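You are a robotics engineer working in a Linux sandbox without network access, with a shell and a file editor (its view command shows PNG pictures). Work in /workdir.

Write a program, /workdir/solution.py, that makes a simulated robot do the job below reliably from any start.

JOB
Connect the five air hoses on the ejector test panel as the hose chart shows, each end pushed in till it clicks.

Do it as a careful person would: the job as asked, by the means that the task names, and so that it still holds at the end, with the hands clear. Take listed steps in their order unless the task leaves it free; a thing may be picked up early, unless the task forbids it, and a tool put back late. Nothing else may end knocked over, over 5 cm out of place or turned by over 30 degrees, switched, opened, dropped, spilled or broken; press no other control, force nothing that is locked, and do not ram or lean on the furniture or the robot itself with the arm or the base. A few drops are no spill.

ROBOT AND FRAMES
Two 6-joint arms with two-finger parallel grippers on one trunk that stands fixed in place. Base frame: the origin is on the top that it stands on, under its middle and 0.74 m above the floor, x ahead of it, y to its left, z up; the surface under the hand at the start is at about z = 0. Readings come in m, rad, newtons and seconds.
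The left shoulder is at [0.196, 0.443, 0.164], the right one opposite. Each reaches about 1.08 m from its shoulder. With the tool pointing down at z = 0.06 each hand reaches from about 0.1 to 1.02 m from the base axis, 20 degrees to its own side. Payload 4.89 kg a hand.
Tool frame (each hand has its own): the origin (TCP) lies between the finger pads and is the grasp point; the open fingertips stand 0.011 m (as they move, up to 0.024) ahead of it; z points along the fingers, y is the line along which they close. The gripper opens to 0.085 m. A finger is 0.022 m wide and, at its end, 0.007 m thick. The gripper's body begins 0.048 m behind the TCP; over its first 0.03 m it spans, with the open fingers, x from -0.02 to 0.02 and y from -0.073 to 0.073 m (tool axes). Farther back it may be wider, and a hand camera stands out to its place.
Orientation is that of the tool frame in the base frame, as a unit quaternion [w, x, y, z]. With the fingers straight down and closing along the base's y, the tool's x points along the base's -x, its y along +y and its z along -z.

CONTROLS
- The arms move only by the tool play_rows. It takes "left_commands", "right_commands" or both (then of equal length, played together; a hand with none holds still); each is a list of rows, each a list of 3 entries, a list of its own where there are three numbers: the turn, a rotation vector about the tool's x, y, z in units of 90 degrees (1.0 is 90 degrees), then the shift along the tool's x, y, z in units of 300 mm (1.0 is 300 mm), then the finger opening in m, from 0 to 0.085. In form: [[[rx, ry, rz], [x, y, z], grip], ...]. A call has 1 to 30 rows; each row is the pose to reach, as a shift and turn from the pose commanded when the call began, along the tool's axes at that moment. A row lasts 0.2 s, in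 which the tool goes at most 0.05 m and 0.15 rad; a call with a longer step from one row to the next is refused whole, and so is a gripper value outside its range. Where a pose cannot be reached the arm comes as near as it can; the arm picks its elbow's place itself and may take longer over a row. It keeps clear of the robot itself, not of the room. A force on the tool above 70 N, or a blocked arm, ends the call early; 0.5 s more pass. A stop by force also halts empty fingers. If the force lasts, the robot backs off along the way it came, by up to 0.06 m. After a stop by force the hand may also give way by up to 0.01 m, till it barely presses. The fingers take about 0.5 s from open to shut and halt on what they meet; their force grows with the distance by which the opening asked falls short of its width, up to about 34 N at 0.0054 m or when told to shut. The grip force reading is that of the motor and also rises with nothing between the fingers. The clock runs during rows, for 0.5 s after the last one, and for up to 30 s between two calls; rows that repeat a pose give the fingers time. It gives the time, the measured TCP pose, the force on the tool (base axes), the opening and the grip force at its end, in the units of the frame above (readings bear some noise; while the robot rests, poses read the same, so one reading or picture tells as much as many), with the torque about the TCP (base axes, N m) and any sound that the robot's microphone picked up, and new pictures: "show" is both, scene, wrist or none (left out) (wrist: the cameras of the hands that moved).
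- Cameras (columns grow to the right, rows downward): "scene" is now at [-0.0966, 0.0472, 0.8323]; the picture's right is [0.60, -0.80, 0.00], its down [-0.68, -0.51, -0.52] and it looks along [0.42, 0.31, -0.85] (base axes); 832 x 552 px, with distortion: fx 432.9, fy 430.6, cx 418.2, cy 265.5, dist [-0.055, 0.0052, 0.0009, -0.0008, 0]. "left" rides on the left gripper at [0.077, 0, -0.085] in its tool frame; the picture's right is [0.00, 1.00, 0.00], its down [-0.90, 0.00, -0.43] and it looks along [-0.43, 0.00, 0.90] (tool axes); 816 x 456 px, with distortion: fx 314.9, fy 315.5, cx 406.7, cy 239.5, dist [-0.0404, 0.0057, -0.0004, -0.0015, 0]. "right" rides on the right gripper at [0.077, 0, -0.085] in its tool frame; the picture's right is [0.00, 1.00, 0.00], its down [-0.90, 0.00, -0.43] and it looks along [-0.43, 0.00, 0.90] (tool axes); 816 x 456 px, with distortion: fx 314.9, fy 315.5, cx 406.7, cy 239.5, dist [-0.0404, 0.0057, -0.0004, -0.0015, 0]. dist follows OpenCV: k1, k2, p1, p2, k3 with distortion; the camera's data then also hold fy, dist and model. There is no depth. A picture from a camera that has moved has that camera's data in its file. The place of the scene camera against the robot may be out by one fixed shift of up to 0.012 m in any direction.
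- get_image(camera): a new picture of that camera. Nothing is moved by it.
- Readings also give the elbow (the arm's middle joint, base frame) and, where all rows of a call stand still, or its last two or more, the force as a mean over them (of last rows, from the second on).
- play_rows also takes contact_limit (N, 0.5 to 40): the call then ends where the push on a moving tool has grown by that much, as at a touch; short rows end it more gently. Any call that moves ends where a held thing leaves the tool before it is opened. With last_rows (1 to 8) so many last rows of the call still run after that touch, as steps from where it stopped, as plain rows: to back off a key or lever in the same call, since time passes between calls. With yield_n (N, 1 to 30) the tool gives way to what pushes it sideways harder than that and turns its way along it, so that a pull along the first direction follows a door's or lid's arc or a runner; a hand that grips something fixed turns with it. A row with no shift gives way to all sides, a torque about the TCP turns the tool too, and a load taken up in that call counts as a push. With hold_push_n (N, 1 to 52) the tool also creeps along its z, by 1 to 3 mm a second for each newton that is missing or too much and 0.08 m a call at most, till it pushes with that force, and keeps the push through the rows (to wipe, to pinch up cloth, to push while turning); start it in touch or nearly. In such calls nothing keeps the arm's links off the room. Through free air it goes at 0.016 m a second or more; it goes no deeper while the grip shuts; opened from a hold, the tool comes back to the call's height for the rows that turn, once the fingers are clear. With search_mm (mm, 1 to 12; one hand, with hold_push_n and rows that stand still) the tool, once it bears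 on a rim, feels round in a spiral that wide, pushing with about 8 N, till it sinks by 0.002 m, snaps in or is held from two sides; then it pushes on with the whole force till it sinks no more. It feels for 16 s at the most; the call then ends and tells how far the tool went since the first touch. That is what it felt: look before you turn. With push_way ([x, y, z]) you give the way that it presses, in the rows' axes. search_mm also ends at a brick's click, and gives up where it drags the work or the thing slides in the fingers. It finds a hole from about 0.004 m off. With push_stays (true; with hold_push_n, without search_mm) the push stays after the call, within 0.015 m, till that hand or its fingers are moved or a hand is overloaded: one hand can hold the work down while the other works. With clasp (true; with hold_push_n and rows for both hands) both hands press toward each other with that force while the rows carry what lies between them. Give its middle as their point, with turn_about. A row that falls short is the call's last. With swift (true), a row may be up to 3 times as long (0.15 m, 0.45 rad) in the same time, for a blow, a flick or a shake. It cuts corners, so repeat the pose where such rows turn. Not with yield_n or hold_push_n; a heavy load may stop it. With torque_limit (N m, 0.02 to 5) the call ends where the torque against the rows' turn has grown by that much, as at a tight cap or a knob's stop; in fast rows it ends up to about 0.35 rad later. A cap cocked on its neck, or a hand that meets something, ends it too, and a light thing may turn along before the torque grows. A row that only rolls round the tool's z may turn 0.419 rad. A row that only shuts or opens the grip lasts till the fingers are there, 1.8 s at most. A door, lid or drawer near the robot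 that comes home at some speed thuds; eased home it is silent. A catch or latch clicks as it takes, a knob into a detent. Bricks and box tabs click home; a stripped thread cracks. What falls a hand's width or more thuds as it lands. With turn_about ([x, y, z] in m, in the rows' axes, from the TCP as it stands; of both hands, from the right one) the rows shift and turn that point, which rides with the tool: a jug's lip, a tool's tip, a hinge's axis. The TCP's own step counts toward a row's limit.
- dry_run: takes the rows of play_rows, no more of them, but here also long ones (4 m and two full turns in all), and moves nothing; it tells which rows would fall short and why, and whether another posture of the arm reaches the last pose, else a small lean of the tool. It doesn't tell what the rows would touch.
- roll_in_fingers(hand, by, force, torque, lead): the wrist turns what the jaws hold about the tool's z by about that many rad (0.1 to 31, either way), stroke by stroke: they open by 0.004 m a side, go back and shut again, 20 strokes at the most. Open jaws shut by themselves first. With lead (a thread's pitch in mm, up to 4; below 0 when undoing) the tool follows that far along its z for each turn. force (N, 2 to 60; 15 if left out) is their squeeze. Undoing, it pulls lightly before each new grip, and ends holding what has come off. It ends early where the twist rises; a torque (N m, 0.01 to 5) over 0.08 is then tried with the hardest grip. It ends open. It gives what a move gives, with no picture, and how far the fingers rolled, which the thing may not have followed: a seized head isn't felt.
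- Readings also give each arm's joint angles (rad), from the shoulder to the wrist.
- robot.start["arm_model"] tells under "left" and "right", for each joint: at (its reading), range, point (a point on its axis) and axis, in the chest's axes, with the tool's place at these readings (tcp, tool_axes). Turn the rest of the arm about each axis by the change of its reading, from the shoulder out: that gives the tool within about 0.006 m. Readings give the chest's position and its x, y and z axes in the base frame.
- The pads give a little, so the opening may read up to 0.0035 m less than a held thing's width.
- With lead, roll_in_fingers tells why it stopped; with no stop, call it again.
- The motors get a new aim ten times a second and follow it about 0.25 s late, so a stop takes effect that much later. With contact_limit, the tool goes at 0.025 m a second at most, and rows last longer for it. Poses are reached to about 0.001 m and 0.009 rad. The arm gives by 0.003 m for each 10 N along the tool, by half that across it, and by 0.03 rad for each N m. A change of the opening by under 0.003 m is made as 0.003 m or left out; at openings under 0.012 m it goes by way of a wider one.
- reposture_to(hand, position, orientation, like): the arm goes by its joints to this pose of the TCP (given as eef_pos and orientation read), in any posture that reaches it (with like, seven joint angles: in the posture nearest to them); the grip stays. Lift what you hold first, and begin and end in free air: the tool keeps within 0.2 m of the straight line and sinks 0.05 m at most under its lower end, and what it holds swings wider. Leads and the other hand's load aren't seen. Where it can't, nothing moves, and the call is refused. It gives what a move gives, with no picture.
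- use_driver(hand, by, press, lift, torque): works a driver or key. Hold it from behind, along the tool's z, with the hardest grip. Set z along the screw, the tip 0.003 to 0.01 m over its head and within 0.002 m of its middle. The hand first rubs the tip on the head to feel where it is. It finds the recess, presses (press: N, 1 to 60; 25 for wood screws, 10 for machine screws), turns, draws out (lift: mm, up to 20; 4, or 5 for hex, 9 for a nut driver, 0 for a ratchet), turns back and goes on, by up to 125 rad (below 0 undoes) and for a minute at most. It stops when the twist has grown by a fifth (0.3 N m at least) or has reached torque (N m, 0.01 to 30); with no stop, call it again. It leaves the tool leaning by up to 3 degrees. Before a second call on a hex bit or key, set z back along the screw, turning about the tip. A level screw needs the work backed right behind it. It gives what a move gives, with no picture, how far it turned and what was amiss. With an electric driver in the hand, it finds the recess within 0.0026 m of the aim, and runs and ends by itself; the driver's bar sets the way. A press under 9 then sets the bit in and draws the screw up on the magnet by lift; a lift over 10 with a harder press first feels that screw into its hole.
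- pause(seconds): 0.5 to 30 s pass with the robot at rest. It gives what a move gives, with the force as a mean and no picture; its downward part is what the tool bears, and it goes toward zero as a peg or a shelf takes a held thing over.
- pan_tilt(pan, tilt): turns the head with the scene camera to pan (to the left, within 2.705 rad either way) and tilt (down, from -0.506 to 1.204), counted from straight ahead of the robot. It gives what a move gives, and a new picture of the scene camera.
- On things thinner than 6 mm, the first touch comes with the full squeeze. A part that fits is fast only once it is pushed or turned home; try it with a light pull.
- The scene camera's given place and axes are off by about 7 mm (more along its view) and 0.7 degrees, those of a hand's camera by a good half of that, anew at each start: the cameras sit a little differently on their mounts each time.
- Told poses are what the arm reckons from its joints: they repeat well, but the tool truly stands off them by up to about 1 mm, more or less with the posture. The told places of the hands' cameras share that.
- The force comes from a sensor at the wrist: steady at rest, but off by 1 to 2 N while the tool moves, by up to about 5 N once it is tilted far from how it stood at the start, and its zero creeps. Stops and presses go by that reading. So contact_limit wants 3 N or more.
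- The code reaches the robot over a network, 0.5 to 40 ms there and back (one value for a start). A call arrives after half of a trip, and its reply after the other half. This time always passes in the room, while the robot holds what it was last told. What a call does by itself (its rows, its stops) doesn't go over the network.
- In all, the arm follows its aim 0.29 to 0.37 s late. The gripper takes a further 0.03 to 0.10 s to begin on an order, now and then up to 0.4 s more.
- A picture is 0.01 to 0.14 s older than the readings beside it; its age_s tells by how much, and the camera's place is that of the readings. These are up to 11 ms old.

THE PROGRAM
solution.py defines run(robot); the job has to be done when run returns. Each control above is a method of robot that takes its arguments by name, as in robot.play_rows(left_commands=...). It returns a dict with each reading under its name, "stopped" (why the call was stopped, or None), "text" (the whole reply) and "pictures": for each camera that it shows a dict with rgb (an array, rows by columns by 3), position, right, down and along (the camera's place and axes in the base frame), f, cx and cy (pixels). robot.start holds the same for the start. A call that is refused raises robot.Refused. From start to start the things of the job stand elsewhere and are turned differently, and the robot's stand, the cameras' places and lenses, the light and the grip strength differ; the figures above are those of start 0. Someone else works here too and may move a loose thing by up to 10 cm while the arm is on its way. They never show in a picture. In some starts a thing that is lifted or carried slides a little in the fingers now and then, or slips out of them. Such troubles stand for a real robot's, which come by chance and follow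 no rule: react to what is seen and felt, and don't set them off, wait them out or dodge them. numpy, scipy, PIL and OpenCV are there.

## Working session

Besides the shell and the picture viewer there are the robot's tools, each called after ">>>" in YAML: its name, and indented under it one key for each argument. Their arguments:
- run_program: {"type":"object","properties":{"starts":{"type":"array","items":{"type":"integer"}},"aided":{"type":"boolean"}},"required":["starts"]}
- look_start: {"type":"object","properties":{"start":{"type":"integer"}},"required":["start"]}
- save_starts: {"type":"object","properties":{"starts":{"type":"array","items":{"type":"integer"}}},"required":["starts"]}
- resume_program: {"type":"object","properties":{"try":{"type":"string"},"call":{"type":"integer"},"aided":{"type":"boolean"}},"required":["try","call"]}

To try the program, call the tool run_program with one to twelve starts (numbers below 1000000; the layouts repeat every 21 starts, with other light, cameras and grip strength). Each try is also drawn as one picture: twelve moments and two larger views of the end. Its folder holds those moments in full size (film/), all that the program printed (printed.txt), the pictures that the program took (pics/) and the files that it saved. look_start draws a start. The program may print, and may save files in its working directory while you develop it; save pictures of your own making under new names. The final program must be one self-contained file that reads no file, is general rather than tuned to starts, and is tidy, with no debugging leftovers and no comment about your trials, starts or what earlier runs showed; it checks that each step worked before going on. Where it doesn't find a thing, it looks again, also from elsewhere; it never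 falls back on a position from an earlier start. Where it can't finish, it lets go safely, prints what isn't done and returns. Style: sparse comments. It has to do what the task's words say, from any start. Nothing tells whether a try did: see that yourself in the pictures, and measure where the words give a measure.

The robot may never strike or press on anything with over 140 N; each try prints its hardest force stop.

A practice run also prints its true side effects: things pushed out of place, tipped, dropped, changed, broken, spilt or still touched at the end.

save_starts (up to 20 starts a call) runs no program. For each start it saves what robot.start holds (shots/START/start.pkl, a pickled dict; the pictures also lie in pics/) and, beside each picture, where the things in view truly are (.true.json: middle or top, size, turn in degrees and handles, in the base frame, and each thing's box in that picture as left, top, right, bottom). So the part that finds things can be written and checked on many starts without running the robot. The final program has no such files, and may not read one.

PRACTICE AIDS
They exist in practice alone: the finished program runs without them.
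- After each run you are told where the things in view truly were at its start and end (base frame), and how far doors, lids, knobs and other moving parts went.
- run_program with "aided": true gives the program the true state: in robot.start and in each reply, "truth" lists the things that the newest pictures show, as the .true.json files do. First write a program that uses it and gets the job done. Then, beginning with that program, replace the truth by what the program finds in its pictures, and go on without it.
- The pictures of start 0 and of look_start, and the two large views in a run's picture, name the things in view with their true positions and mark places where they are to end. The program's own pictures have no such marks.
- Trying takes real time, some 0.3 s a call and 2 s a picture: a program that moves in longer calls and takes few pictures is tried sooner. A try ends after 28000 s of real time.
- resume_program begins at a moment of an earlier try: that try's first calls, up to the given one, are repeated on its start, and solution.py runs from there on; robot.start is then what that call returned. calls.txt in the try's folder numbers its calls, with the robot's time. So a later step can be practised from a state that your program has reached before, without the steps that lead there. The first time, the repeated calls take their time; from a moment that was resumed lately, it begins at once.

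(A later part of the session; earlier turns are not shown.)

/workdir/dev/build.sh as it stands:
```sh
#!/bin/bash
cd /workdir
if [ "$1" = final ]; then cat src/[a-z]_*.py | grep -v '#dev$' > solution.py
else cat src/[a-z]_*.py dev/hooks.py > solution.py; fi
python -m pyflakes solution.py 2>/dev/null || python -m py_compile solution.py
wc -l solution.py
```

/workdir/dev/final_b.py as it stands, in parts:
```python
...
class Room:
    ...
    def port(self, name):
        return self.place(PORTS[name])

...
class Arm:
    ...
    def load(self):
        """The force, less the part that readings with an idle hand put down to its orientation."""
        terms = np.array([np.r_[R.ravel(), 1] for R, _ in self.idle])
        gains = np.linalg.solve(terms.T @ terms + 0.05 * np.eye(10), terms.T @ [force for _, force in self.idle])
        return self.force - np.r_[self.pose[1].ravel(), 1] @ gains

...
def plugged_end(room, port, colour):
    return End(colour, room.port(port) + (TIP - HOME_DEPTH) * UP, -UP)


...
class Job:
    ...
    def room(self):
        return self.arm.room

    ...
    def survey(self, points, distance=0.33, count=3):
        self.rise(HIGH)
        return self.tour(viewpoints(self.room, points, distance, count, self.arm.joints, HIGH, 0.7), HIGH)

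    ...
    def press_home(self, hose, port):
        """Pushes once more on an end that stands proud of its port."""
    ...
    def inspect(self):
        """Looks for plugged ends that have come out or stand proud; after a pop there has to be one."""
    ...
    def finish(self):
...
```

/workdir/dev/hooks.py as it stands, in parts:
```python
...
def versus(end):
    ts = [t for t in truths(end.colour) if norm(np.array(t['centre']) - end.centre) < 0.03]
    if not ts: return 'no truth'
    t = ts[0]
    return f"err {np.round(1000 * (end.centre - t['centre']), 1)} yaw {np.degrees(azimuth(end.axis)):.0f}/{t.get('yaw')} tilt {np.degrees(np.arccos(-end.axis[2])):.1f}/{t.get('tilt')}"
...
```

```bash
cd /workdir/dev; tail -3 ../runs/060_start2115/calls.txt; tail -2 ../runs/061_start2101/calls.txt; grep -E "p168\]" ../runs/061_start2101/log.txt | head -2 | cut -c1-120; grep -E "RIGHT BACK" ../runs/061_start2101/log.txt | grep inspect | cut -c1-120
python - <<'E'
import pickle,glob
d=pickle.load(open('/workdir/runs/060_start2115/v_152.pkl','rb')); print(d['limit'], d['origin'])
E
cat > /tmp/s.py <<'E'
job.survey(np.array([room.port('P'), room.port('2B')]), 0.3, 3)
hose = job.hoses[4]
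log('before', versus(plugged_end(room, 'P', 'black')))
job.press_home(hose, 'P')
job.inspect()
job.finish()
E
python resume.py 060_start2115 152 /tmp/s.py
```

```text
642 1211.7 s get_image
643 1213.6 s play_rows
644 1216.2 s play_rows
702 1372.8 s play_rows
703 1375.2 s play_rows
[700 1371s p168]   inspect 1B False True [ 0.0617 -0.4419 -0.9794] [0.98 1.   0.82 0.77]
[700 1371s p168]   inspect LEFT BACK False True [-0.4479  0.4261 -1.2426] [0.47 1.   0.95 1.  ]
[700 1371s p168]   inspect RIGHT BACK False True [-0.787   1.0576  2.3629] [0.96 0.96 0.98 0.83]
-0.7399999999999989 [ 3.18878196e-01  4.52727901e-01 -4.32493402e-04]
1970 solution.py
```

>>> resume_program:
  try: "060_start2115"
  call: 641
  aided: true

```text
start 2115: the program ran to its end; ended at 1281 s after 42 calls; force stops 0; side effects: none; picture: runs/068_start2115/film.png
truly, at the start (base frame, m): black hose middle [0.22, 0.78, 0.004]; black hose end middle [0.087, 0.769, 0.006], turned -86.0 degrees; black hose end middle [0.352, 0.805, 0.007], turned -79.0 degrees; blue hose middle [0.226, 0.697, 0.004]; blue hose end middle [0.092, 0.709, 0.006], turned -94.0 degrees; blue hose end middle [0.36, 0.691, 0.006], turned -94.0 degrees; yellow hose middle [0.313, 0.77, 0.007]; yellow hose end middle [0.198, 0.839, 0.007], turned -116.0 degrees; yellow hose end middle [0.426, 0.696, 0.007], turned -125.0 degrees; blue hose middle [0.205, 0.162, 0.004]; blue hose end middle [0.079, 0.208, 0.006], turned -109.0 degrees; blue hose end middle [0.334, 0.122, 0.006], turned -109.0 degrees; yellow hose middle [0.268, 0.204, 0.004]; yellow hose end middle [0.134, 0.205, 0.007], turned -89.0 degrees; yellow hose end middle [0.403, 0.208, 0.007], turned -89.0 degrees; yellow cloth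 middle [0.294, -0.137, 0.021], its own corners [[0.333, -0.096, 0.055], [0.243, -0.061, 0.03], [0.244, -0.195, 0.005], [0.333, -0.23, 0.014]], 29% lying open
truly, at the end (base frame, m): black hose middle [0.335, 0.47, 0.115]; black hose end middle [0.343, 0.537, 0.074], turned -180.0 degrees; black hose end middle [0.319, 0.453, 0.069], turned -26.0 degrees; blue hose middle [0.279, 0.534, 0.137]; blue hose end middle [0.295, 0.587, 0.064], turned 166.0 degrees; blue hose end middle [0.27, 0.476, 0.069], turned -158.0 degrees; yellow hose middle [0.226, 0.533, 0.137]; yellow hose end middle [0.221, 0.477, 0.07], turned 103.0 degrees; yellow hose end middle [0.224, 0.588, 0.064], turned 13.0 degrees; blue hose middle [0.288, 0.374, 0.136]; blue hose end middle [0.295, 0.318, 0.063], turned -63.0 degrees; blue hose end middle [0.271, 0.429, 0.07], turned -66.0 degrees; yellow hose middle [0.219, 0.374, 0.138]; yellow hose end middle [0.22, 0.428, 0.069], turned 57.0 degrees; yellow hose end middle [0.224, 0.318, 0.064], turned 176.0 degrees; yellow cloth middle [0.294, -0.137, 0.021], its own corners [[0.333, -0.096, 0.055], [0.243, -0.061, 0.03], [0.244, -0.195, 0.005], [0.333, -0.23, 0.014]], 29% lying open
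not done: the yellow hose from 1B to LEFT BACK
```

```bash
cd /workdir && ls runs | tail -8 && cat runs/068_start2115/log.txt | tail -40; cat runs/068_start2115/printed.txt | tail; cmp dev/final_b.py solution.py; wc -l dev/final_b.py
```

```text
067_start630005
067_start630008
067_start630015
067_start630020
067_start840015
067_start840017
067_start840020
068_start2115
[6 1220s p3] before err [-1.1  0.7 -2.4] yaw -180/-24.0 tilt 0.0/1
[11 1232s p5]   refine [0.3191 0.4525 0.0706] [ 0.0064  0.031  -0.9995] (0.8846, 0.9259) err [-0.9  0.5 -0.4] yaw 78/-24.0 tilt 1.8/1
[11 1232s p5]   grip 0.1916 [0.3304 0.4461 0.087 ] lean 0.6100 depth 0.0095 skew 0.0000 roll [ 0.866 -0.5    0.   ] back [ 0.866 -0.5    0.   ]
[13 1236s p6]   standoff [0.3193 0.452  0.071 ] [-0.0069  0.0645 -0.9979] (0.4038, 0.9259, 0.5818) err [-0.7 -0.   0. ] yaw 96/-24.0 tilt 3.7/1
[18 1244s p6]   closed 0.0127 31.3000 [ 0.76 -2.33 -0.4 ] [0.0001 0.     0.    ]
[18 1244s p6]   hold ([-0.0002  0.      0.0225], 0.6159)
[19 1244s p7]    held err [ 1.2 -1.4 -0. ] yaw 94/-26.0 tilt 3.8/5
[20 1245s p7]      press 9.0000 [-0.5863 -0.4663  3.4002] set()
[21 1247s p7]      press 8.9000 [-1.2755 -0.6179  6.606 ] set()
[22 1248s p7]      press 8.7000 [-2.006  -0.6993  9.7471] set()
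[23 1249s p7]      press 7.6000 [-0.4541  1.2147 10.3053] set()
[24 1250s p7]      press 6.9000 [ 0.9354 -0.7245 10.9621] set()
[25 1252s p7]      press 6.7000 [-0.5637  0.894  13.4379] set()
[26 1253s p7]      press 6.7000 [ 0.0664 -1.2956 16.6075] set()
[27 1254s p7]      press 6.5000 [-2.0242  0.7009 20.3523] set()
[28 1255s p7]      press 6.5000 [-1.3159 -1.641  23.5704] set()
[40 1277s p11]   inspect LEFT BACK 0 [2.   2.25] err [ 0.4  0.1 -1.4] yaw -180/13.0 tilt 0.0/4
[40 1277s p11]   inspect 1B 0 [3. 9.] err [-2.   0.1 -1.4] yaw -180/103.0 tilt 0.0/4
[40 1277s p11]   inspect 1A 0 [0.5  1.75] err [-1.   0.9 -0.4] yaw -180/-158.0 tilt 0.0/1
[40 1277s p11]   inspect LEFT OUT 0 [0.25 1.25] err [-0.6  0.8 -1.4] yaw -180/166.0 tilt 0.0/1
[40 1277s p11]   inspect P 0 [0.  0.5] err [-0.1 -0.3 -0.4] yaw -180/-26.0 tilt 0.0/4
[40 1277s p11]   inspect AIR 0 [0. 0.] err [-0.8  0.6 -0.9] yaw -180/-180.0 tilt 0.0/4
[40 1277s p11]   inspect RIGHT BACK 0 [1.75 2.  ] err [-0.6  0.1 -1.4] yaw -180/176.0 tilt 0.0/3
[40 1277s p11]   inspect 2B 0 [0.   0.25] err [-1.2  1.1 -0.4] yaw -180/57.0 tilt 0.0/1
[40 1277s p11]   inspect RIGHT OUT 0 [0.   0.25] err [-1.6 -0.2 -0.4] yaw -180/-63.0 tilt 0.0/2
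[40 1277s p11]   inspect 2A 0 [0. 9.] err [-2.2 -0.1 -1.4] yaw -180/-66.0 tilt 0.0/3
not done: the yellow hose from 1B to LEFT BACK
dev/final_b.py solution.py differ: byte 48142, line 998
1880 dev/final_b.py
```

```bash
cd /workdir && cp dev/final_b.py solution.py && python -c "import ast;ast.parse(open('solution.py').read())" && grep -n -i -E "truth|open\(|pickle|imwrite|\.save|layout|trial|debug|TODO|start [0-9]" solution.py; sed -n 1,420p solution.py
```

```text
583:            trial = Room(x[6:9], x[9])
586:            errors = [view.project(trial.port(name)) - pixel for view, name, pixel in seen]
675:def likeness(view, colour, middle, trial_axes):
683:    turn = np.rint(azimuth(trial_axes @ plane.T) * 24 / np.pi) % 48
684:    slant = np.rint(np.arcsin(np.minimum(np.abs(trial_axes @ ray), 1)) * 18 / np.pi)
783:    trial_axes, tried, ends = directions(400), [], []
788:        scores = np.array([likeness(view, colour, middle, trial_axes) for view in views])
793:        end, shares = fit_end(witnesses, End(colour, middle - MIDDLE * trial_axes[best], trial_axes[best]))
1834:            todo = [hose for hose in self.undone() if self.setbacks[hose] < SETBACKS_PER_HOSE]
1835:            if not todo:
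1837:            hoses = next_hoses(self.room, [hose for hose in todo if hose in self.room.hoses] or todo)
"""Connects the five air hoses of the ejector test panel, with the left arm and its camera."""
import collections
import contextlib
import copy
import functools
import itertools

import cv2
import numpy as np
from scipy import ndimage
from scipy.optimize import least_squares
from scipy.sparse import coo_matrix
from scipy.sparse.csgraph import dijkstra
from scipy.spatial import cKDTree
from scipy.spatial.transform import Rotation

UP = np.array([0.0, 0.0, 1.0])

# The panel's frame lies on the table under port P, x toward the chart.
PORTS = {
    "P": (0.0, 0.0, 0.060), "AIR": (0.023, 0.085, 0.0645),
    "1A": (-0.05, 0.024, 0.060), "LEFT OUT": (-0.025, 0.135, 0.054),
    "2A": (-0.05, -0.024, 0.060), "RIGHT OUT": (-0.025, -0.135, 0.054),
    "1B": (-0.1, 0.024, 0.060), "LEFT BACK": (-0.095, 0.135, 0.054),
    "2B": (-0.1, -0.024, 0.060), "RIGHT BACK": (-0.095, -0.135, 0.054),
}

Hose = collections.namedtuple("Hose", "colour ports")
End = collections.namedtuple("End", "colour centre axis")

# Places along a hose end, from its middle toward its tip.
TIP, FRONT, CHAMFER, REAR, FERRULE = 0.018, 0.008, -0.016, -0.019, -0.025
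SLEEVE_R, HOSE_R, HOSE_LENGTH, HOME_DEPTH = 0.0065, 0.003, 0.22, 0.009


def dot(a, b):
    return (a * b).sum(-1)


def norm(v):
    return np.linalg.norm(v, axis=-1)


def unit(v):
    v = np.asarray(v, float)
    return v / np.maximum(norm(v), 1e-12)[..., None]


def across(v, axis):
    return unit(v - axis * dot(v, axis)[..., None])


def heading(angle):
    return np.stack([np.cos(angle), np.sin(angle), np.zeros_like(angle)], -1)


def azimuth(v):
    return np.arctan2(v[..., 1], v[..., 0])


def wrap(angle):
    return (angle + np.pi) % (2 * np.pi) - np.pi


def rotation(vector):
    return Rotation.from_rotvec(vector).as_matrix()


def turned_about(points, angles):
    return points @ rotation(np.outer(angles, UP)).swapaxes(1, 2)


def turn_between(R0, R1):
    return Rotation.from_matrix(R0.T @ R1).as_rotvec()


def axes(x, z):
    return np.stack([x, np.cross(z, x), z], -1)


def chain(poses, step, turn):
    """Short steps through poses; the first pose is left out."""
    steps = []
    for (p0, R0), (p1, R1) in zip(poses, poses[1:]):
        d = turn_between(R0, R1)
        n = max(1, int(np.ceil(max(norm(p1 - p0) / step, norm(d) / turn))))
        steps += [(p0 + (p1 - p0) * k / n, R0 @ rotation(d * k / n)) for k in range(1, n + 1)]
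    return steps


def to_segment(points, a, b):
    d = b - a
    t = np.clip(dot(points - a, d) / np.maximum(dot(d, d), 1e-12), 0, 1)
    return norm(points - a - d * t[..., None])


# ---------------------------------------------------------------- the left arm

BASE = np.array([0.06, 0.42, 0.164])
UPPER_ARM, FOREARM, WRIST_SIDE, WRIST, HAND = 0.425, 0.392, 0.134, 0.1, 0.2421
JOINT_LOW = np.array([-2.2, -0.85, 0.3, -1.05, 0.35, -3.0])
JOINT_HIGH = np.array([1.25, 1.7, 2.8, 4.65, 2.8, 3.0])
CAMERA_AT = np.array([0.077, 0.0, -0.085])
CAMERA_LEAN = 0.445
FINGERTIP, FINGER_HALF = 0.024, 0.011


def links(q):
    q = np.asarray(q, float)
    out, side = heading(-q[..., 0]), heading(-q[..., 0] - np.pi / 2)

    def lean(a):
        return out * np.sin(a)[..., None] + UP * np.cos(a)[..., None]

    elbow = BASE + UPPER_ARM * lean(q[..., 1])
    wrist1 = elbow + FOREARM * lean(q[..., 1] + q[..., 2])
    pitch = q[..., 1] + q[..., 2] - q[..., 3]
    u = lean(pitch + np.pi / 2)
    z = side * np.cos(q[..., 4:5]) - lean(pitch) * np.sin(q[..., 4:5])
    x = np.cross(z, u) * np.sin(q[..., 5:6]) - u * np.cos(q[..., 5:6])
    wrist2 = wrist1 + WRIST_SIDE * side
    return {"side": side, "u": u, "elbow": elbow, "wrist1": wrist1, "wrist2": wrist2,
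            "p": wrist2 + WRIST * u + HAND * z, "R": axes(x, z)}


def forward(q):
    parts = links(q)
    return parts["p"], parts["R"]


def inverse(p, R):
    """Joint angles for poses; NaN where a pose is out of reach."""
    x, z = R[..., 0], R[..., 2]
    w = p - HAND * z - BASE
    reach = norm(w[..., :2])
    with np.errstate(invalid="ignore", divide="ignore"):
        yaw = azimuth(w) + np.arcsin(WRIST_SIDE / reach)
        out, side = heading(yaw), heading(yaw - np.pi / 2)
        pitch = np.arctan2(-dot(z, out), -z[..., 2])
        u = out * np.cos(pitch)[..., None] - UP * np.sin(pitch)[..., None]
        v = w - WRIST * u
        bend = np.arccos((dot(v, out) ** 2 + v[..., 2] ** 2 - UPPER_ARM ** 2 - FOREARM ** 2)
                         / (2 * UPPER_ARM * FOREARM))
        lift = np.arctan2(dot(v, out), v[..., 2]) - np.arctan2(
            FOREARM * np.sin(bend), UPPER_ARM + FOREARM * np.cos(bend))
        q = np.stack([-yaw, lift, bend, wrap(lift + bend - pitch - 1.8) + 1.8,
                      np.arccos(np.clip(dot(z, side), -1, 1)),
                      np.arctan2(dot(x, np.cross(z, u)), -dot(x, u))], -1)
        good = ((q > JOINT_LOW) & (q < JOINT_HIGH)).all(-1) & (reach > 0.175)
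    return np.where(good[..., None], q, np.nan)


def hand_balls(opening):
    """Balls (x, y, z, radius) that cover the hand; the first twelve are the pads."""
    h = opening / 2
    tip = FINGERTIP - 0.013 * (max(opening - 0.02, 0) / 0.065) ** 2
    balls = [(x, s * (h + 0.0035), tip - z, 0.0037)
             for z in (0.003, 0.017, 0.033) for s in (-1, 1) for x in (-0.008, 0.008)]
    for s in (-1, 1):
        balls += [(0, s * (h + 0.01), tip - 0.028, 0.01), (0, s * (h + 0.014), tip - 0.046, 0.015),
                  (0, s * (h / 2 + 0.034), -0.04, 0.016), (0, s * 0.052, -0.06, 0.017),
                  (0, s * 0.05, -0.08, 0.016), (0, s * 0.014, -0.045, 0.021), (0, s * 0.02, -0.075, 0.026)]
    balls += [(0, 0, z, 0.041) for z in (-0.11, -0.14, -0.17)]
    balls += [(0.083, 0, -0.096, 0.021), (0.058, 0, -0.115, 0.014),
              (-0.05, 0, -0.1, 0.021), (-0.05, 0, -0.117, 0.021)]
    return np.array(balls)


def body_balls(parts, opening):
    """Centres and radii of balls over the hand, then the wrist (nine), then the rest of the arm."""
    side, u, z, elbow = parts["side"], parts["u"], parts["R"][..., 2], parts["elbow"]
    rods = [(parts["p"] - 0.2 * z, parts["p"] - 0.262 * z, 0.046, 3),
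            (parts["wrist2"] - 0.025 * u, parts["wrist2"] + 0.06 * u, 0.046, 3),
            (parts["wrist1"] - 0.02 * side, parts["wrist1"] + 0.09 * side, 0.046, 3),
            (parts["wrist1"], elbow, 0.046, 7), (elbow, elbow + 0.15 * side, 0.066, 3)]
    hand = hand_balls(opening)
    arm = np.stack([a + (b - a) * t for a, b, _, n in rods for t in np.linspace(0, 1, n)], -2)
    return (np.concatenate([parts["p"][..., None, :] + hand[:, :3] @ parts["R"].swapaxes(-1, -2), arm], -2),
            np.r_[hand[:, 3], [r for _, _, r, n in rods for _ in range(n)]])


def to_upper_arm(points, parts):
    """Distance from the base, the shoulder and the upper arm."""
    side, elbow = parts["side"][..., None, :], parts["elbow"][..., None, :]
    return np.minimum(np.minimum(to_segment(points, BASE + 0.138 * side, elbow + 0.138 * side) - 0.052,
                                 to_segment(points, BASE, BASE + 0.15 * side) - 0.065),
                      to_segment(points, BASE * [1, 1, 0], BASE + 0.02 * UP) - 0.075)


# ---------------------------------------------------------------- the room

# Boxes in the panel's frame: x from, x to, y from, y to, top.
PANEL_BOXES = [
    (-0.156, 0.053, -0.179, 0.179, 0.009), (-0.135, 0.02, -0.048, 0.048, 0.047),
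    (-0.138, -0.01, 0.12, 0.15, 0.041), (-0.138, -0.01, -0.15, -0.12, 0.041),
    (-0.14, -0.125, 0.113, 0.157, 0.041), (-0.14, -0.125, -0.157, -0.113, 0.041),
    (0.003, 0.043, 0.065, 0.105, 0.052), (0.04, 0.075, 0.075, 0.095, 0.04),
]
TRAY_BOX = (-0.3, 0.08, -0.9, -0.495, 0.07)
LEFT_WALL, BACK_WALL = 0.396, 0.38
CHART_FOOT, CHART_HALF, CHART_TOP, CHART_LEAN, CHART_SCALE = 0.172, 0.23, 0.268, 0.6, 1.11


class Room:
    def __init__(self, origin, yaw=0.0):
        self.origin, self.yaw = np.asarray(origin, float), yaw
        self.R = rotation(UP * yaw)
        self.plugged = {}
        self.hoses = {}
        self.swing_limit = -np.pi

    def with_hose(self, points):
        """The same room, in which the shoulder may not swing into a hose that will lie along points."""
        first_joint = np.arange(JOINT_LOW[0], JOINT_HIGH[0], 0.02)
        gap = to_segment(points, BASE, BASE + 0.158 * heading(-first_joint[:, None] - np.pi / 2)).min(1)
        room = copy.copy(self)
        if gap.min() < 0.047:
            room.swing_limit = first_joint[gap < 0.066].max(initial=self.swing_limit)
        return room

    def without(self, hose):
        room = copy.copy(self)
        room.plugged = {port: colour for port, colour in self.plugged.items() if port not in hose.ports}
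        room.hoses = {other: points for other, points in self.hoses.items() if other != hose}
        return room

    def place(self, local):
        return self.origin + np.asarray(local) @ self.R.T

    def local(self, points):
        return (points - self.origin) @ self.R

    def port(self, name):
        return self.place(PORTS[name])

    def to_panel(self, points, plugs=True):
        v = self.local(points)
        x, y, z = v[..., 0], v[..., 1], v[..., 2]
        best = np.full(x.shape, 1.0)
        for x0, x1, y0, y1, top in PANEL_BOXES + [TRAY_BOX]:
            dx, dy = np.maximum(x0 - x, x - x1), np.maximum(y0 - y, y - y1)
            best = np.minimum(best, outside(dx, dy, z - top))
        for name, (px, py, top) in PORTS.items():
            r = np.hypot(x - px, y - py)
            best = np.minimum(best, outside(r - 0.0085, z - top))
            if plugs and name in self.plugged:
                best = np.minimum(best, outside(r - SLEEVE_R, z - top - 0.034))
        return best

    def to_walls(self, points):
        v = self.local(points)
        x, y, z = v[..., 0], v[..., 1], v[..., 2]
        face = (CHART_FOOT - x) * np.cos(CHART_LEAN) + z * np.sin(CHART_LEAN)
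        chart = np.maximum(outside(face, np.abs(y) - CHART_HALF), z - CHART_TOP)
        mast = outside(np.hypot(points[..., 0] + 0.02, points[..., 1]) - 0.11, points[..., 2] - 0.95)
        return np.minimum.reduce([chart, mast, LEFT_WALL - y, BACK_WALL - x])

    def clearance(self, q, opening):
        """Room to spare, beyond each part's margin, for each row of joint angles."""
        q = np.asarray(q, float)
        result = np.full(q.shape[:-1], -1.0)
        valid = ~np.isnan(q).any(-1)
        if not valid.any():
            return result
        parts = links(q[valid])
        centres, radii = body_balls(parts, opening)
        n = len(hand_balls(opening))
        margin = np.r_[np.full(12, 0.001), np.full(n - 12, 0.003), np.full(len(radii) - n, 0.01)]
        table = centres[..., 2] - self.origin[2] - radii
        table[:, :12] = np.where(table[:, :12] > 0.0008, 0.05, table[:, :12])
        spare = np.minimum(np.minimum(self.to_panel(centres), self.to_walls(centres) - 0.003) - radii, table)
        own = to_upper_arm(centres[:, :n + 9], parts) - radii[:n + 9]
        fore = to_segment(centres[:, :n], parts["elbow"][:, None], parts["wrist1"][:, None]) - 0.045 - radii[:n]
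        result[valid] = np.minimum.reduce([(spare - margin).min(1), own.min(1) - 0.022, fore.min(1) - 0.012,
                                           0.16 * (q[valid][:, 0] - self.swing_limit)])
        return result

    def to_hoses(self, points, hoses=None):
        cloud = np.concatenate([np.full((1, 3), 9.0), *(self.hoses.values() if hoses is None else hoses)])
        return np.minimum(cKDTree(cloud).query(points, distance_upper_bound=0.1)[0], 0.1) - HOSE_R

    def brushing(self, q, opening, hoses=None, shoulder=True):
        """How far the arm would come into the margin around the hoses."""
        parts = links(np.nan_to_num(q))
        centres, radii = body_balls(parts, opening)
        depth = (radii[:-10] + 0.004 - self.to_hoses(centres[..., :-10, :], hoses)).max(-1)
        return np.maximum(depth, self.shouldering(np.nan_to_num(q)[..., 0], hoses) if shoulder else 0)

    def shouldering(self, first_joint, hoses=None):
        return np.maximum(0.038 - 0.5 * self.to_hoses(BASE + 0.15 * heading(-first_joint - np.pi / 2), hoses), 0)

    def route(self, start, goal, opening, floor=0.0):
        """A free path in joint space, with the TCP above floor; None if there is none."""
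        slack = min(0.0, *self.clearance(np.array([start, goal]), opening)) - 1e-4
        low = min(floor, forward(start)[0][2], forward(goal)[0][2]) - 0.01

        def free(a, b):
            q = np.linspace(a, b, int(np.abs(b - a).max() / 0.04) + 2)
            return (forward(q)[0][:, 2].min() >= low and self.clearance(q, opening).min() >= slack
                    and self.brushing(q, opening, shoulder=False).max() <= touch)

        touch = self.brushing(np.array([start, goal]), opening, shoulder=False).max() + 0.002
        if free(start, goal):
            return [start, goal]
        random = np.random.default_rng(0)
        for spread in np.linspace(0.1, 0.9, 300):
            vias = [start + (goal - start) * t + random.normal(0, spread, 6) * [0.6, 0.6, 0.6, 1, 0.6, 0.6]
                    for t in ([0.5] if random.random() < 0.5 else [0.2, 0.8])]
            path = [start] + [np.clip(v, JOINT_LOW, JOINT_HIGH) for v in vias] + [goal]
            if all(free(a, b) for a, b in zip(path, path[1:])):
                return path
        return None


def outside(*gaps):
    """Signed distance from a body, given the signed gaps to its perpendicular faces."""
    return np.sqrt(sum(np.maximum(g, 0) ** 2 for g in gaps)) + np.minimum(np.maximum.reduce(gaps), 0)


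def camera_pose(eye, target, away, above=0.0):
    """The tool pose whose camera looks from eye at target, with the fingers toward away."""
    along = unit(np.asarray(target, float) - eye)
    down = across(np.asarray(away, float), along)
    c, s = np.cos(CAMERA_LEAN - above), np.sin(CAMERA_LEAN - above)
    R = axes(-along * s - down * c, along * c - down * s)
    return eye - R @ CAMERA_AT, R


# ---------------------------------------------------------------- moving

class Arm:
    def __init__(self, robot, room):
        self.robot, self.room = robot, room
        self.reply = robot.start
        self.aim = self.pose
        self.grip = min(self.width, 0.085)
        self.mount = np.zeros(6)
        self.heard, self.trail, self.idle = set(), [], [(self.pose[1], self.force)]

    @property
    def pose(self):
        w, x, y, z = self.reply["left_orientation"]
        return np.array(self.reply["left_eef_pos"]), Rotation.from_quat([x, y, z, w]).as_matrix()

    @property
    def joints(self):
        return np.delete(self.reply["left_joint angles"], 2)

    @property
    def width(self):
        return self.reply["left_grip_width"]

    @property
    def force(self):
        return np.array(self.reply.get("left_mean force", self.reply["left_contact_force"]))

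    @property
    def load(self):
        """The force, less the part that readings with an idle hand put down to its orientation."""
        terms = np.array([np.r_[R.ravel(), 1] for R, _ in self.idle])
        gains = np.linalg.solve(terms.T @ terms + 0.05 * np.eye(10), terms.T @ [force for _, force in self.idle])
        return self.force - np.r_[self.pose[1].ravel(), 1] @ gains

    def listen(self, reply):
        self.reply = reply
        self.heard |= {sound for text in reply["text"].split("\n") if text.startswith("heard")
                       for sound in ("snap", "pop") if sound in text}

    def play(self, poses, grip=None, hold=0, loaded=False, **options):
        """Runs through poses; False if the arm was stopped or fell short."""
        if grip is not None:
            self.grip = grip
        poses = chain([self.aim] + (poses or [self.aim]), 0.048, 0.145)
        poses += poses[-1:] * hold
        for first in range(0, len(poses), 30):
            part = poses[first:first + 30]
            p0, R0 = self.aim
            rows = [[(turn_between(R0, R) / (np.pi / 2)).tolist(), (R0.T @ (p - p0) / 0.3).tolist(), self.grip]
                    for p, R in part]
            self.listen(self.robot.play_rows(left_commands=rows, **options))
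            self.aim = part[-1]
            p, R = self.pose
            astray = norm(p - self.aim[0]) > 0.004 or norm(turn_between(R, self.aim[1])) > 0.025
            if self.reply["stopped"] or (astray and not loaded):
                self.aim = self.pose
                gaps = [norm(at - p) + 0.1 * norm(turn_between(turned, R)) for at, turned in part]
                self.trail += part[:np.argmin(gaps)]
                return False
            self.trail += part
        return True

    def follow(self, poses, limit, carry_on=lambda: True):
        """Like play, but gently and in short calls, with a check after each."""
        path = chain([self.aim] + poses, 0.03, 0.13)
        return all(self.play(path[k:k + 6], contact_limit=limit) and carry_on() for k in range(0, len(path), 6))

    def move(self, p, R=None, step=0.03, turn=0.1, **options):
        return self.play(chain([self.aim, (p, self.aim[1] if R is None else R)], step, turn), **options)

    def settle(self, p, R):
        """Takes out what is left between the aim and the reached pose."""
        for _ in range(2):
            at, turned = self.pose
            if norm(at - p) < 0.0005 and norm(turn_between(turned, R)) < 0.007:
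                break
            self.aim = self.pose
            self.move(p, R, hold=2)

    def travel(self, p, R, floor=0.0, speed=1.0, grip=None, hold=1):
        """Goes to a pose by a free path."""
        goal = inverse(p, R)
        for _ in range(3):
            opening = max(self.width, self.grip if grip is None else grip) if self.grip else self.width
            path = None if np.isnan(goal).any() else self.room.route(self.joints, goal, opening, floor)
            if path is None:
                return False
            q = np.concatenate([np.linspace(a, b, 200) for a, b in zip(path, path[1:])])
            at, turned = forward(q)
            cost = np.maximum.reduce([
                norm(np.diff(at, axis=0)) / 0.042, np.abs(np.diff(q, axis=0)).max(1) / 0.14,
```

```bash
cd /workdir && grep -n "^class Job" solution.py; sed -n '/^class Job/,$p' solution.py | sed -n 1,330p
```

```text
1306:class Job:
class Job:
    def __init__(self, robot):
        self.robot = robot
        self.arm = Arm(robot, Room(np.array(LOOKOUTS[0]) * [1, 1, 0] + [0.07, 0, 0]))
        self.hoses, self.latched = [], set()
        self.standoff, self.unloaded, self.hold, self.dropped = None, None, None, False
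        self.shunned, self.tried = collections.defaultdict(list), collections.defaultdict(list)
        self.setbacks, self.snags, self.presses = (collections.Counter() for _ in range(3))
        self.laying_places = itertools.cycle(LAYING_PLACES)

    @property
    def room(self):
        return self.arm.room

    def tour(self, poses, floor):
        arm, views = self.arm, []
        for p, R in poses:
            if arm.travel(p, R, floor, hold=2):
                arm.idle.append((arm.pose[1], arm.force))
                views.append(arm.look())
        return views

    def survey(self, points, distance=0.33, count=3):
        self.rise(HIGH)
        return self.tour(viewpoints(self.room, points, distance, count, self.arm.joints, HIGH, 0.7), HIGH)

    def rise(self, height, limit=3.5):
        """Goes up, feeling for hoses on the way; False if every way is barred."""
        arm, start = self.arm, self.arm.aim
        if start[0][2] > height - 0.005:
            return True
        for way in itertools.islice(exits(self.room, *start, arm.width, height), 4):
            passed = 0
            for _ in range(3):
                if arm.play(chain([arm.aim, *way[passed:]], 0.01, 0.1), contact_limit=limit):
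                    return True
                passed = (len(way) - 1) * int(arm.pose[0][2] > start[0][2] + 0.002)
                # A hose that has slipped off again leaves no load.
                if norm(arm.load) > 2:
                    break
            arm.play(chain([arm.aim, *way[:passed], start], 0.01, 0.1), contact_limit=10)
        return False

    def park_right_arm(self):
        start = self.robot.start
        w, x, y, z = start["right_orientation"]
        shift = Rotation.from_quat([x, y, z, w]).inv().apply(RIGHT_REST - start["right_eef_pos"])
        self.robot.play_rows(right_commands=[[[0, 0, 0], (shift * t / 0.3).tolist(), 0.085]
                                             for t in np.linspace(0, 1, int(norm(shift) / 0.04) + 2)[1:]])

    def locate_panel(self):
        for eye in np.array(LOOKOUTS):
            views = self.tour([camera_pose(eye, eye * [1, 1, 0], [1, 0, 0])], 0.2)
            room = find_panel(views[0]) if views else None
            if room:
                self.arm.room = room
                views += self.tour([camera_pose(room.place(eye), room.place(at), away)
                                    for eye, at, away in CALIBRATION], 0.15)
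                fitted = calibrate(views, room)
                if fitted:
                    self.arm.mount, self.arm.room = fitted
                    return
        raise Setback("the panel was not found")

    def study_chart(self):
        room = self.room
        for eye in CHART_EYES:
            for view in self.tour([camera_pose(room.place(eye), room.place(CHART_MIDDLE), [1, 0, 0.5], 0.15)], 0.2):
                self.hoses = read_chart(view, room) or []
            if self.hoses:
                return
        raise Setback("the chart could not be read")

    def loose_ends(self, views, colour):
        room = self.room
        plugs = [plugged_end(room, port, colour).centre for port in room.plugged]

        def loose(end):
            return all(norm(end.centre - plug) > 0.012 for plug in plugs) and room.to_hoses(end.centre) > 0.008

        ends = [self.settled(end) for end in find_ends(views, colour, room) if loose(end)]
        for end in list(ends) if len(ends) % 2 else ():
            _, other, share = trace(views, end, room)
            if (share > 0.85 and (judge(views, other) > 0.3).sum() >= 2 and loose(other)
                    and all(norm(other.centre - known.centre) > 0.012 for known in ends)):
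                ends.append(self.settled(other, 3))
        return ends

    def settled(self, end, doubt=1):
        """Puts an end that seems to lie on the table exactly on it, and none below it."""
        table, slope = self.room.origin[2], end.axis[2]
        if abs(end.centre[2] - table - SLEEVE_R) < 0.0018 * doubt and abs(slope) < 0.05 * doubt ** 2:
            return End(end.colour, np.r_[end.centre[:2], table + SLEEVE_R], unit(end.axis * [1, 1, 0]))
        lowest = min(along * slope - radius * norm(end.axis[:2])
                     for along, radius in ((TIP - 0.0008, 0.002), (FRONT, SLEEVE_R), (CHAMFER, SLEEVE_R)))
        return end._replace(centre=np.r_[end.centre[:2], max(end.centre[2], table - lowest)])

    def refine(self, end, grip=None):
        """Measures an end from close by, in postures like that of the grip."""
        near = inverse(grip.p, grip.R) if grip else self.arm.joints
        views = []
        for p, R in viewpoints(self.room, spots_on(end), 0.19, 4, near, end.centre[2] + 0.05, 0.4, end.axis):
            views += self.tour([(p, R)], min(p[2], HIGH))
            if len(views) < 2:
                continue
            for guess in itertools.chain([end], (other for other in find_ends(views, end.colour, self.room)
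                                                 if norm(other.centre - end.centre) < 0.015)):
                fitted, shares = fit_end(views, fit_end(views, guess)[0])
                if sorted(shares)[-2] > 0.9 - 0.1 * len(views):
                    return self.settled(fitted), [view for view, share in zip(views, shares) if share > 0.5]
        raise Setback(f"the {end.colour} end is not where it was seen")

    def confirm(self, end, views):
        """A last look at an end, which may have crept or been moved."""
        view = self.arm.look()
        fitted, shares = fit_end(views + [view], end)
        if shares[-1] < 0.5:
            alone, (share,) = fit_end([view], fit_end([view], end)[0])
            if share > max(0.6, shares[-1] + 0.2):
                shift = alone.centre - end.centre + MIDDLE * (alone.axis - end.axis)
                ray = unit(end.centre - view.eye)
                fitted, shares = end._replace(centre=end.centre + shift - ray * (shift @ ray)), [share]
        if shares[-1] < 0.3 or norm(fitted.centre - end.centre) > 0.006 or fitted.axis @ end.axis < 0.98:
            raise Setback(f"the {end.colour} end has moved")
        return self.settled(fitted)

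    def take(self, end, grip, views):
        arm = self.arm
        above = grip.p + STANDOFF * grip.back
        if not arm.travel(above, grip.R, min(above[2], 0.1), grip=grip.opening, hold=2):
            raise Setback(f"no way leads to the {end.colour} end")
        end = self.confirm(end, views)
        p, R, _ = grip_pose(end, grip.roll, grip.hold.lean, grip.depth, grip.skew)
        self.standoff, self.unloaded = arm.aim, arm.load
        for opening in (grip.opening, grip.opening - 0.009):
            arm.move(p + 0.6 * STANDOFF * grip.back, R, step=0.005, contact_limit=8)
            if opening != arm.grip:
                arm.play([], grip=opening, hold=2)
            if arm.move(p, R, step=0.004, hold=2, contact_limit=5):
                arm.settle(p, R)
                break
            if norm(arm.pose[0] - p) < max(0.003, grip.depth - 0.0045):
                arm.move(arm.pose[0] + 0.0007 * grip.back, R, hold=1)
                break
        else:
            raise Setback(f"the fingers met something on their way to the {end.colour} end")
        p, R = arm.pose
        arm.play([], grip=0, hold=3)
        arm.trail.clear()
        if not self.holding():
            raise Setback(f"the fingers did not close on the {end.colour} sleeve")
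        axis = R.T @ end.axis
        hold = Hold(None, np.arctan2(axis[0], axis[2]))
        middle = R.T @ (end.centre + MIDDLE * end.axis - p) * [1, 0, 1]
        self.hold = hold._replace(centre=middle - MIDDLE * held_axis(hold))

    def held(self, colour):
        p, R = self.arm.pose
        return End(colour, p + R @ self.hold.centre, R @ held_axis(self.hold))

    def holding(self):
        return 0.0113 < self.arm.width < 0.0142

    def check_grip(self):
        if not self.holding():
            self.dropped = True
            raise Setback("the end slipped out of the fingers")

    def choose_end(self, colour, side):
        """Searches the table, that side first, for the end that is best to take; gives it, a grip and what lies by."""
        room, options = self.room, []
        bands = [(0.16 * side, 0.38 * side), (-0.16 * side, -0.38 * side)]
        bands.insert(0 if self.dropped else 2, (-0.18, 0.18))
        for (x0, x1, distance), band in itertools.product(SEARCHES, bands):
            views = self.survey(room.place(spread(x0, x1, *band)), distance)
            if len(views) < 2:
                continue
            lying = lying_hoses(views, room)
            for end in self.loose_ends(views, colour):
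                hoses = [clutter(lying, end), *room.hoses.values()]
                tries = sum(norm(end.centre - place) < 0.02 for place in self.shunned[colour])
                extra = 3 * tries + 20 * self.dropped * room.to_panel(end.centre)
                options += [(grip.cost + extra, tries, end, grip, hoses)
                            for grip in grips(room, end, hoses, LEANS + CROSS_LEANS)[:1]]
            if any(tries < 2 for _, tries, *_ in options):
                break
        if not options:
            raise Setback(f"no {colour} hose was found within reach")
        return min(options, key=lambda option: option[0])[2:]

    def first_end(self, hoses):
        """Picks up a loose hose and plugs one end of it in, as one of these like hoses."""
        arm, colour = self.arm, hoses[0].colour
        end, grip, around = self.choose_end(colour, 1 if sum(PORTS[port][1] for port in hoses[0].ports) > 0 else -1)
        self.shunned[colour].append(end.centre)
        end, views = self.refine(end, grip)
        found = grips(self.room, end, around, LEANS + CROSS_LEANS)
        if not found:
            raise Setback(f"the {colour} end is out of reach")
        self.take(end, found[0], views)
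        arm.move(arm.aim[0] + 0.02 * UP, step=0.02)
        if found[0].hold.lean in LEANS:
            self.plug_first(hoses, 7 + 1.5 * self.setbacks[hoses[0]])
        else:
            self.lay_out(colour)

    def lay_out(self, colour):
        """Lays the held hose down in the open, where its ends are easy to take; gives the held end's place."""
        arm, room = self.arm, self.room
        place = room.place(next(self.laying_places))
        R = tool_axes(-room.R[:, 0], UP, self.hold.lean)
        p = place - R @ self.hold.centre
        if not (self.rise(CARRY + 0.05, 6) and arm.travel(p + room.R @ [0.13, 0, 0.35], R, CARRY, 0.7)
                and arm.travel(p + 0.02 * UP, R, speed=0.4)):
            raise Setback(f"the {colour} hose could not be laid out")
        arm.move(p, R, step=0.005, hold=3, contact_limit=5)
        self.check_grip()
        arm.play([], grip=LOOSE + 0.006, hold=3)
        self.standoff, self.dropped = None, False
        self.rise(HIGH)
        arm.play([], grip=LOOSE)
        return place

    def take_plugged(self, hose, port, extra_cost):
        """Takes hold of the end that stands in a port."""
        room, own = self.room, self.room.hoses[hose]
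        end = plugged_end(room, port, hose.colour)
        found = grips(room, end, [own[norm(own - end.centre) > 0.06], *room.without(hose).hoses.values()])
        if not found:
            raise Setback(f"the {hose.colour} end in {port} is out of reach")
        grip = min(found, key=lambda grip: grip.cost + extra_cost(grip)
                   + 1.5 * sum(grip.roll @ roll > 0.85 for roll in self.shunned[port]))
        self.shunned[port].append(grip.roll)
        self.rise(HIGH)
        try:
            end, views = self.refine(end, grip)
        except Setback:
            self.inspect()
            raise
        if end.axis[2] > -0.95 or to_segment(room.port(port), end.centre, end.centre + TIP * end.axis) > 0.004:
            self.forget(port)
            raise Setback(f"the {hose.colour} end has left {port}")
        self.take(end, grip, views)

    def forget(self, port):
        """Notes that a port is empty, and that its end will be found near the panel."""
        room, self.dropped = self.room, True
        room.plugged.pop(port, None)
        room.hoses = {hose: line for hose, line in room.hoses.items() if set(hose.ports) & set(room.plugged)}
        self.latched.discard(port)

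    def press_home(self, hose, port):
        """Pushes once more on an end that stands proud of its port."""
        self.presses[port] += 1
        self.take_plugged(hose, port, lambda grip: 0)
        self.arm.heard.discard("snap")
        self.press_down_to(self.arm.pose[0][2] - HOME_DEPTH)
        self.latched.add(port)
        self.let_go(hose, port)

    def replug(self, hose, port):
        """Draws a first end out of its port again, by a grip from which its hose will fall better."""
        arm, cleared, own = self.arm, self.room.without(hose), self.room.hoses[hose]
        out, landings = azimuth(own[len(own) // 3] - own[0]), self.landings(cleared, [hose])

        @functools.cache
        def outlook(way):
            flop = wrap(out - way - np.pi)
            costs = first_costs(cleared, hose.colour, landings, full_hold(LEANS[0]), np.clip(flop, -1.3, 1.3))
            return min(costs.values(), default=20) + 5 * max(abs(flop) - 1.2, 0)

        self.take_plugged(hose, port, lambda grip: outlook(round(azimuth(grip.roll), 3)))
        self.latched.discard(port)
        arm.move(arm.aim[0] + (HOME_DEPTH + 0.012) * UP, step=0.002, hold=2, loaded=True)
        arm.heard.discard("pop")
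        if not self.holding() or norm(arm.load - self.unloaded) > 5:
            self.let_go(hose, port)
            raise Setback(f"the {hose.colour} end is stuck in {port}")
        self.forget(port)
        try:
            if self.setbacks[hose] % 4 < 3:
                self.plug_first([hose], np.inf)
        finally:
            if self.holding():
                self.shunned[hose.colour].append(self.lay_out(hose.colour))

    def plug_first(self, hoses, bearable):
        """Lifts the held hose clear and plugs the held end in."""
        room, colour = self.room, hoses[0].colour
        if not self.rise(CARRY, 6):
            raise Setback(f"the {colour} hose caught on something")
        self.check_grip()
        port, way, out = self.present(colour, self.landings(room, hoses), bearable)
        hose = next(hose for hose in hoses if port in hose.ports)
        self.tried[port].append(out)
        self.seat(hose, port, way, 0.1, hanging_hose(plugged_end(room, port, colour), out))
        self.snags[hose], self.shunned[hose] = 0, []

    def landings(self, room, hoses):
        return {port: landing_costs(room, hose, port) + sum(
            2.5 * np.exp(-(wrap(AZIMUTHS - out) / 0.5) ** 2) for out in self.tried[port])
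            for hose in hoses for port in hose.ports}

    def carry_high(self, tip, way=None):
        """Brings the held end upright over tip; with no way given, by the least motion."""
        arm = self.arm
        if way is None:
            q = inverse(*upright(self.hold, tip, AZIMUTHS))
            free = self.room.clearance(q, 0.014) > 0.005
            way = AZIMUTHS[np.where(free, np.abs(q - arm.joints) @ JOINT_WEIGHTS, np.inf).argmin()]
        arrived = arm.travel(*upright(self.hold, tip, way), CARRY - 0.04, speed=0.7, hold=4)
        self.check_grip()
        return way if arrived else None

    def sight_flop(self, colour, way):
        """How far from straight ahead the held hose hangs; a turn of the hand tells it from the background."""
        arm, belief, home = self.arm, 0 * FLOPS, self.arm.aim
        tip = self.held(colour).centre - TIP * UP
        for pose in (upright(self.hold, tip, way + 0.3), upright(self.hold, tip, way - 0.3)):
            if self.room.clearance(inverse(*pose), 0.014) > 0.003:
                arm.move(*pose, turn=0.06, hold=4)
                scores = flop_scores(arm.look(), self.held(colour))
                belief = (scores - ((FLOPS[:, None] - FLOPS) / 0.5) ** 2).max(1)
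                arm.move(*home, turn=0.06, hold=4)
                break
        belief = belief + flop_scores(arm.look(), self.held(colour))
        return FLOPS[belief.argmax()]

    def present(self, colour, landings, bearable):
        """Holds a first end over the port, and in the way, from which its hose falls best."""
```

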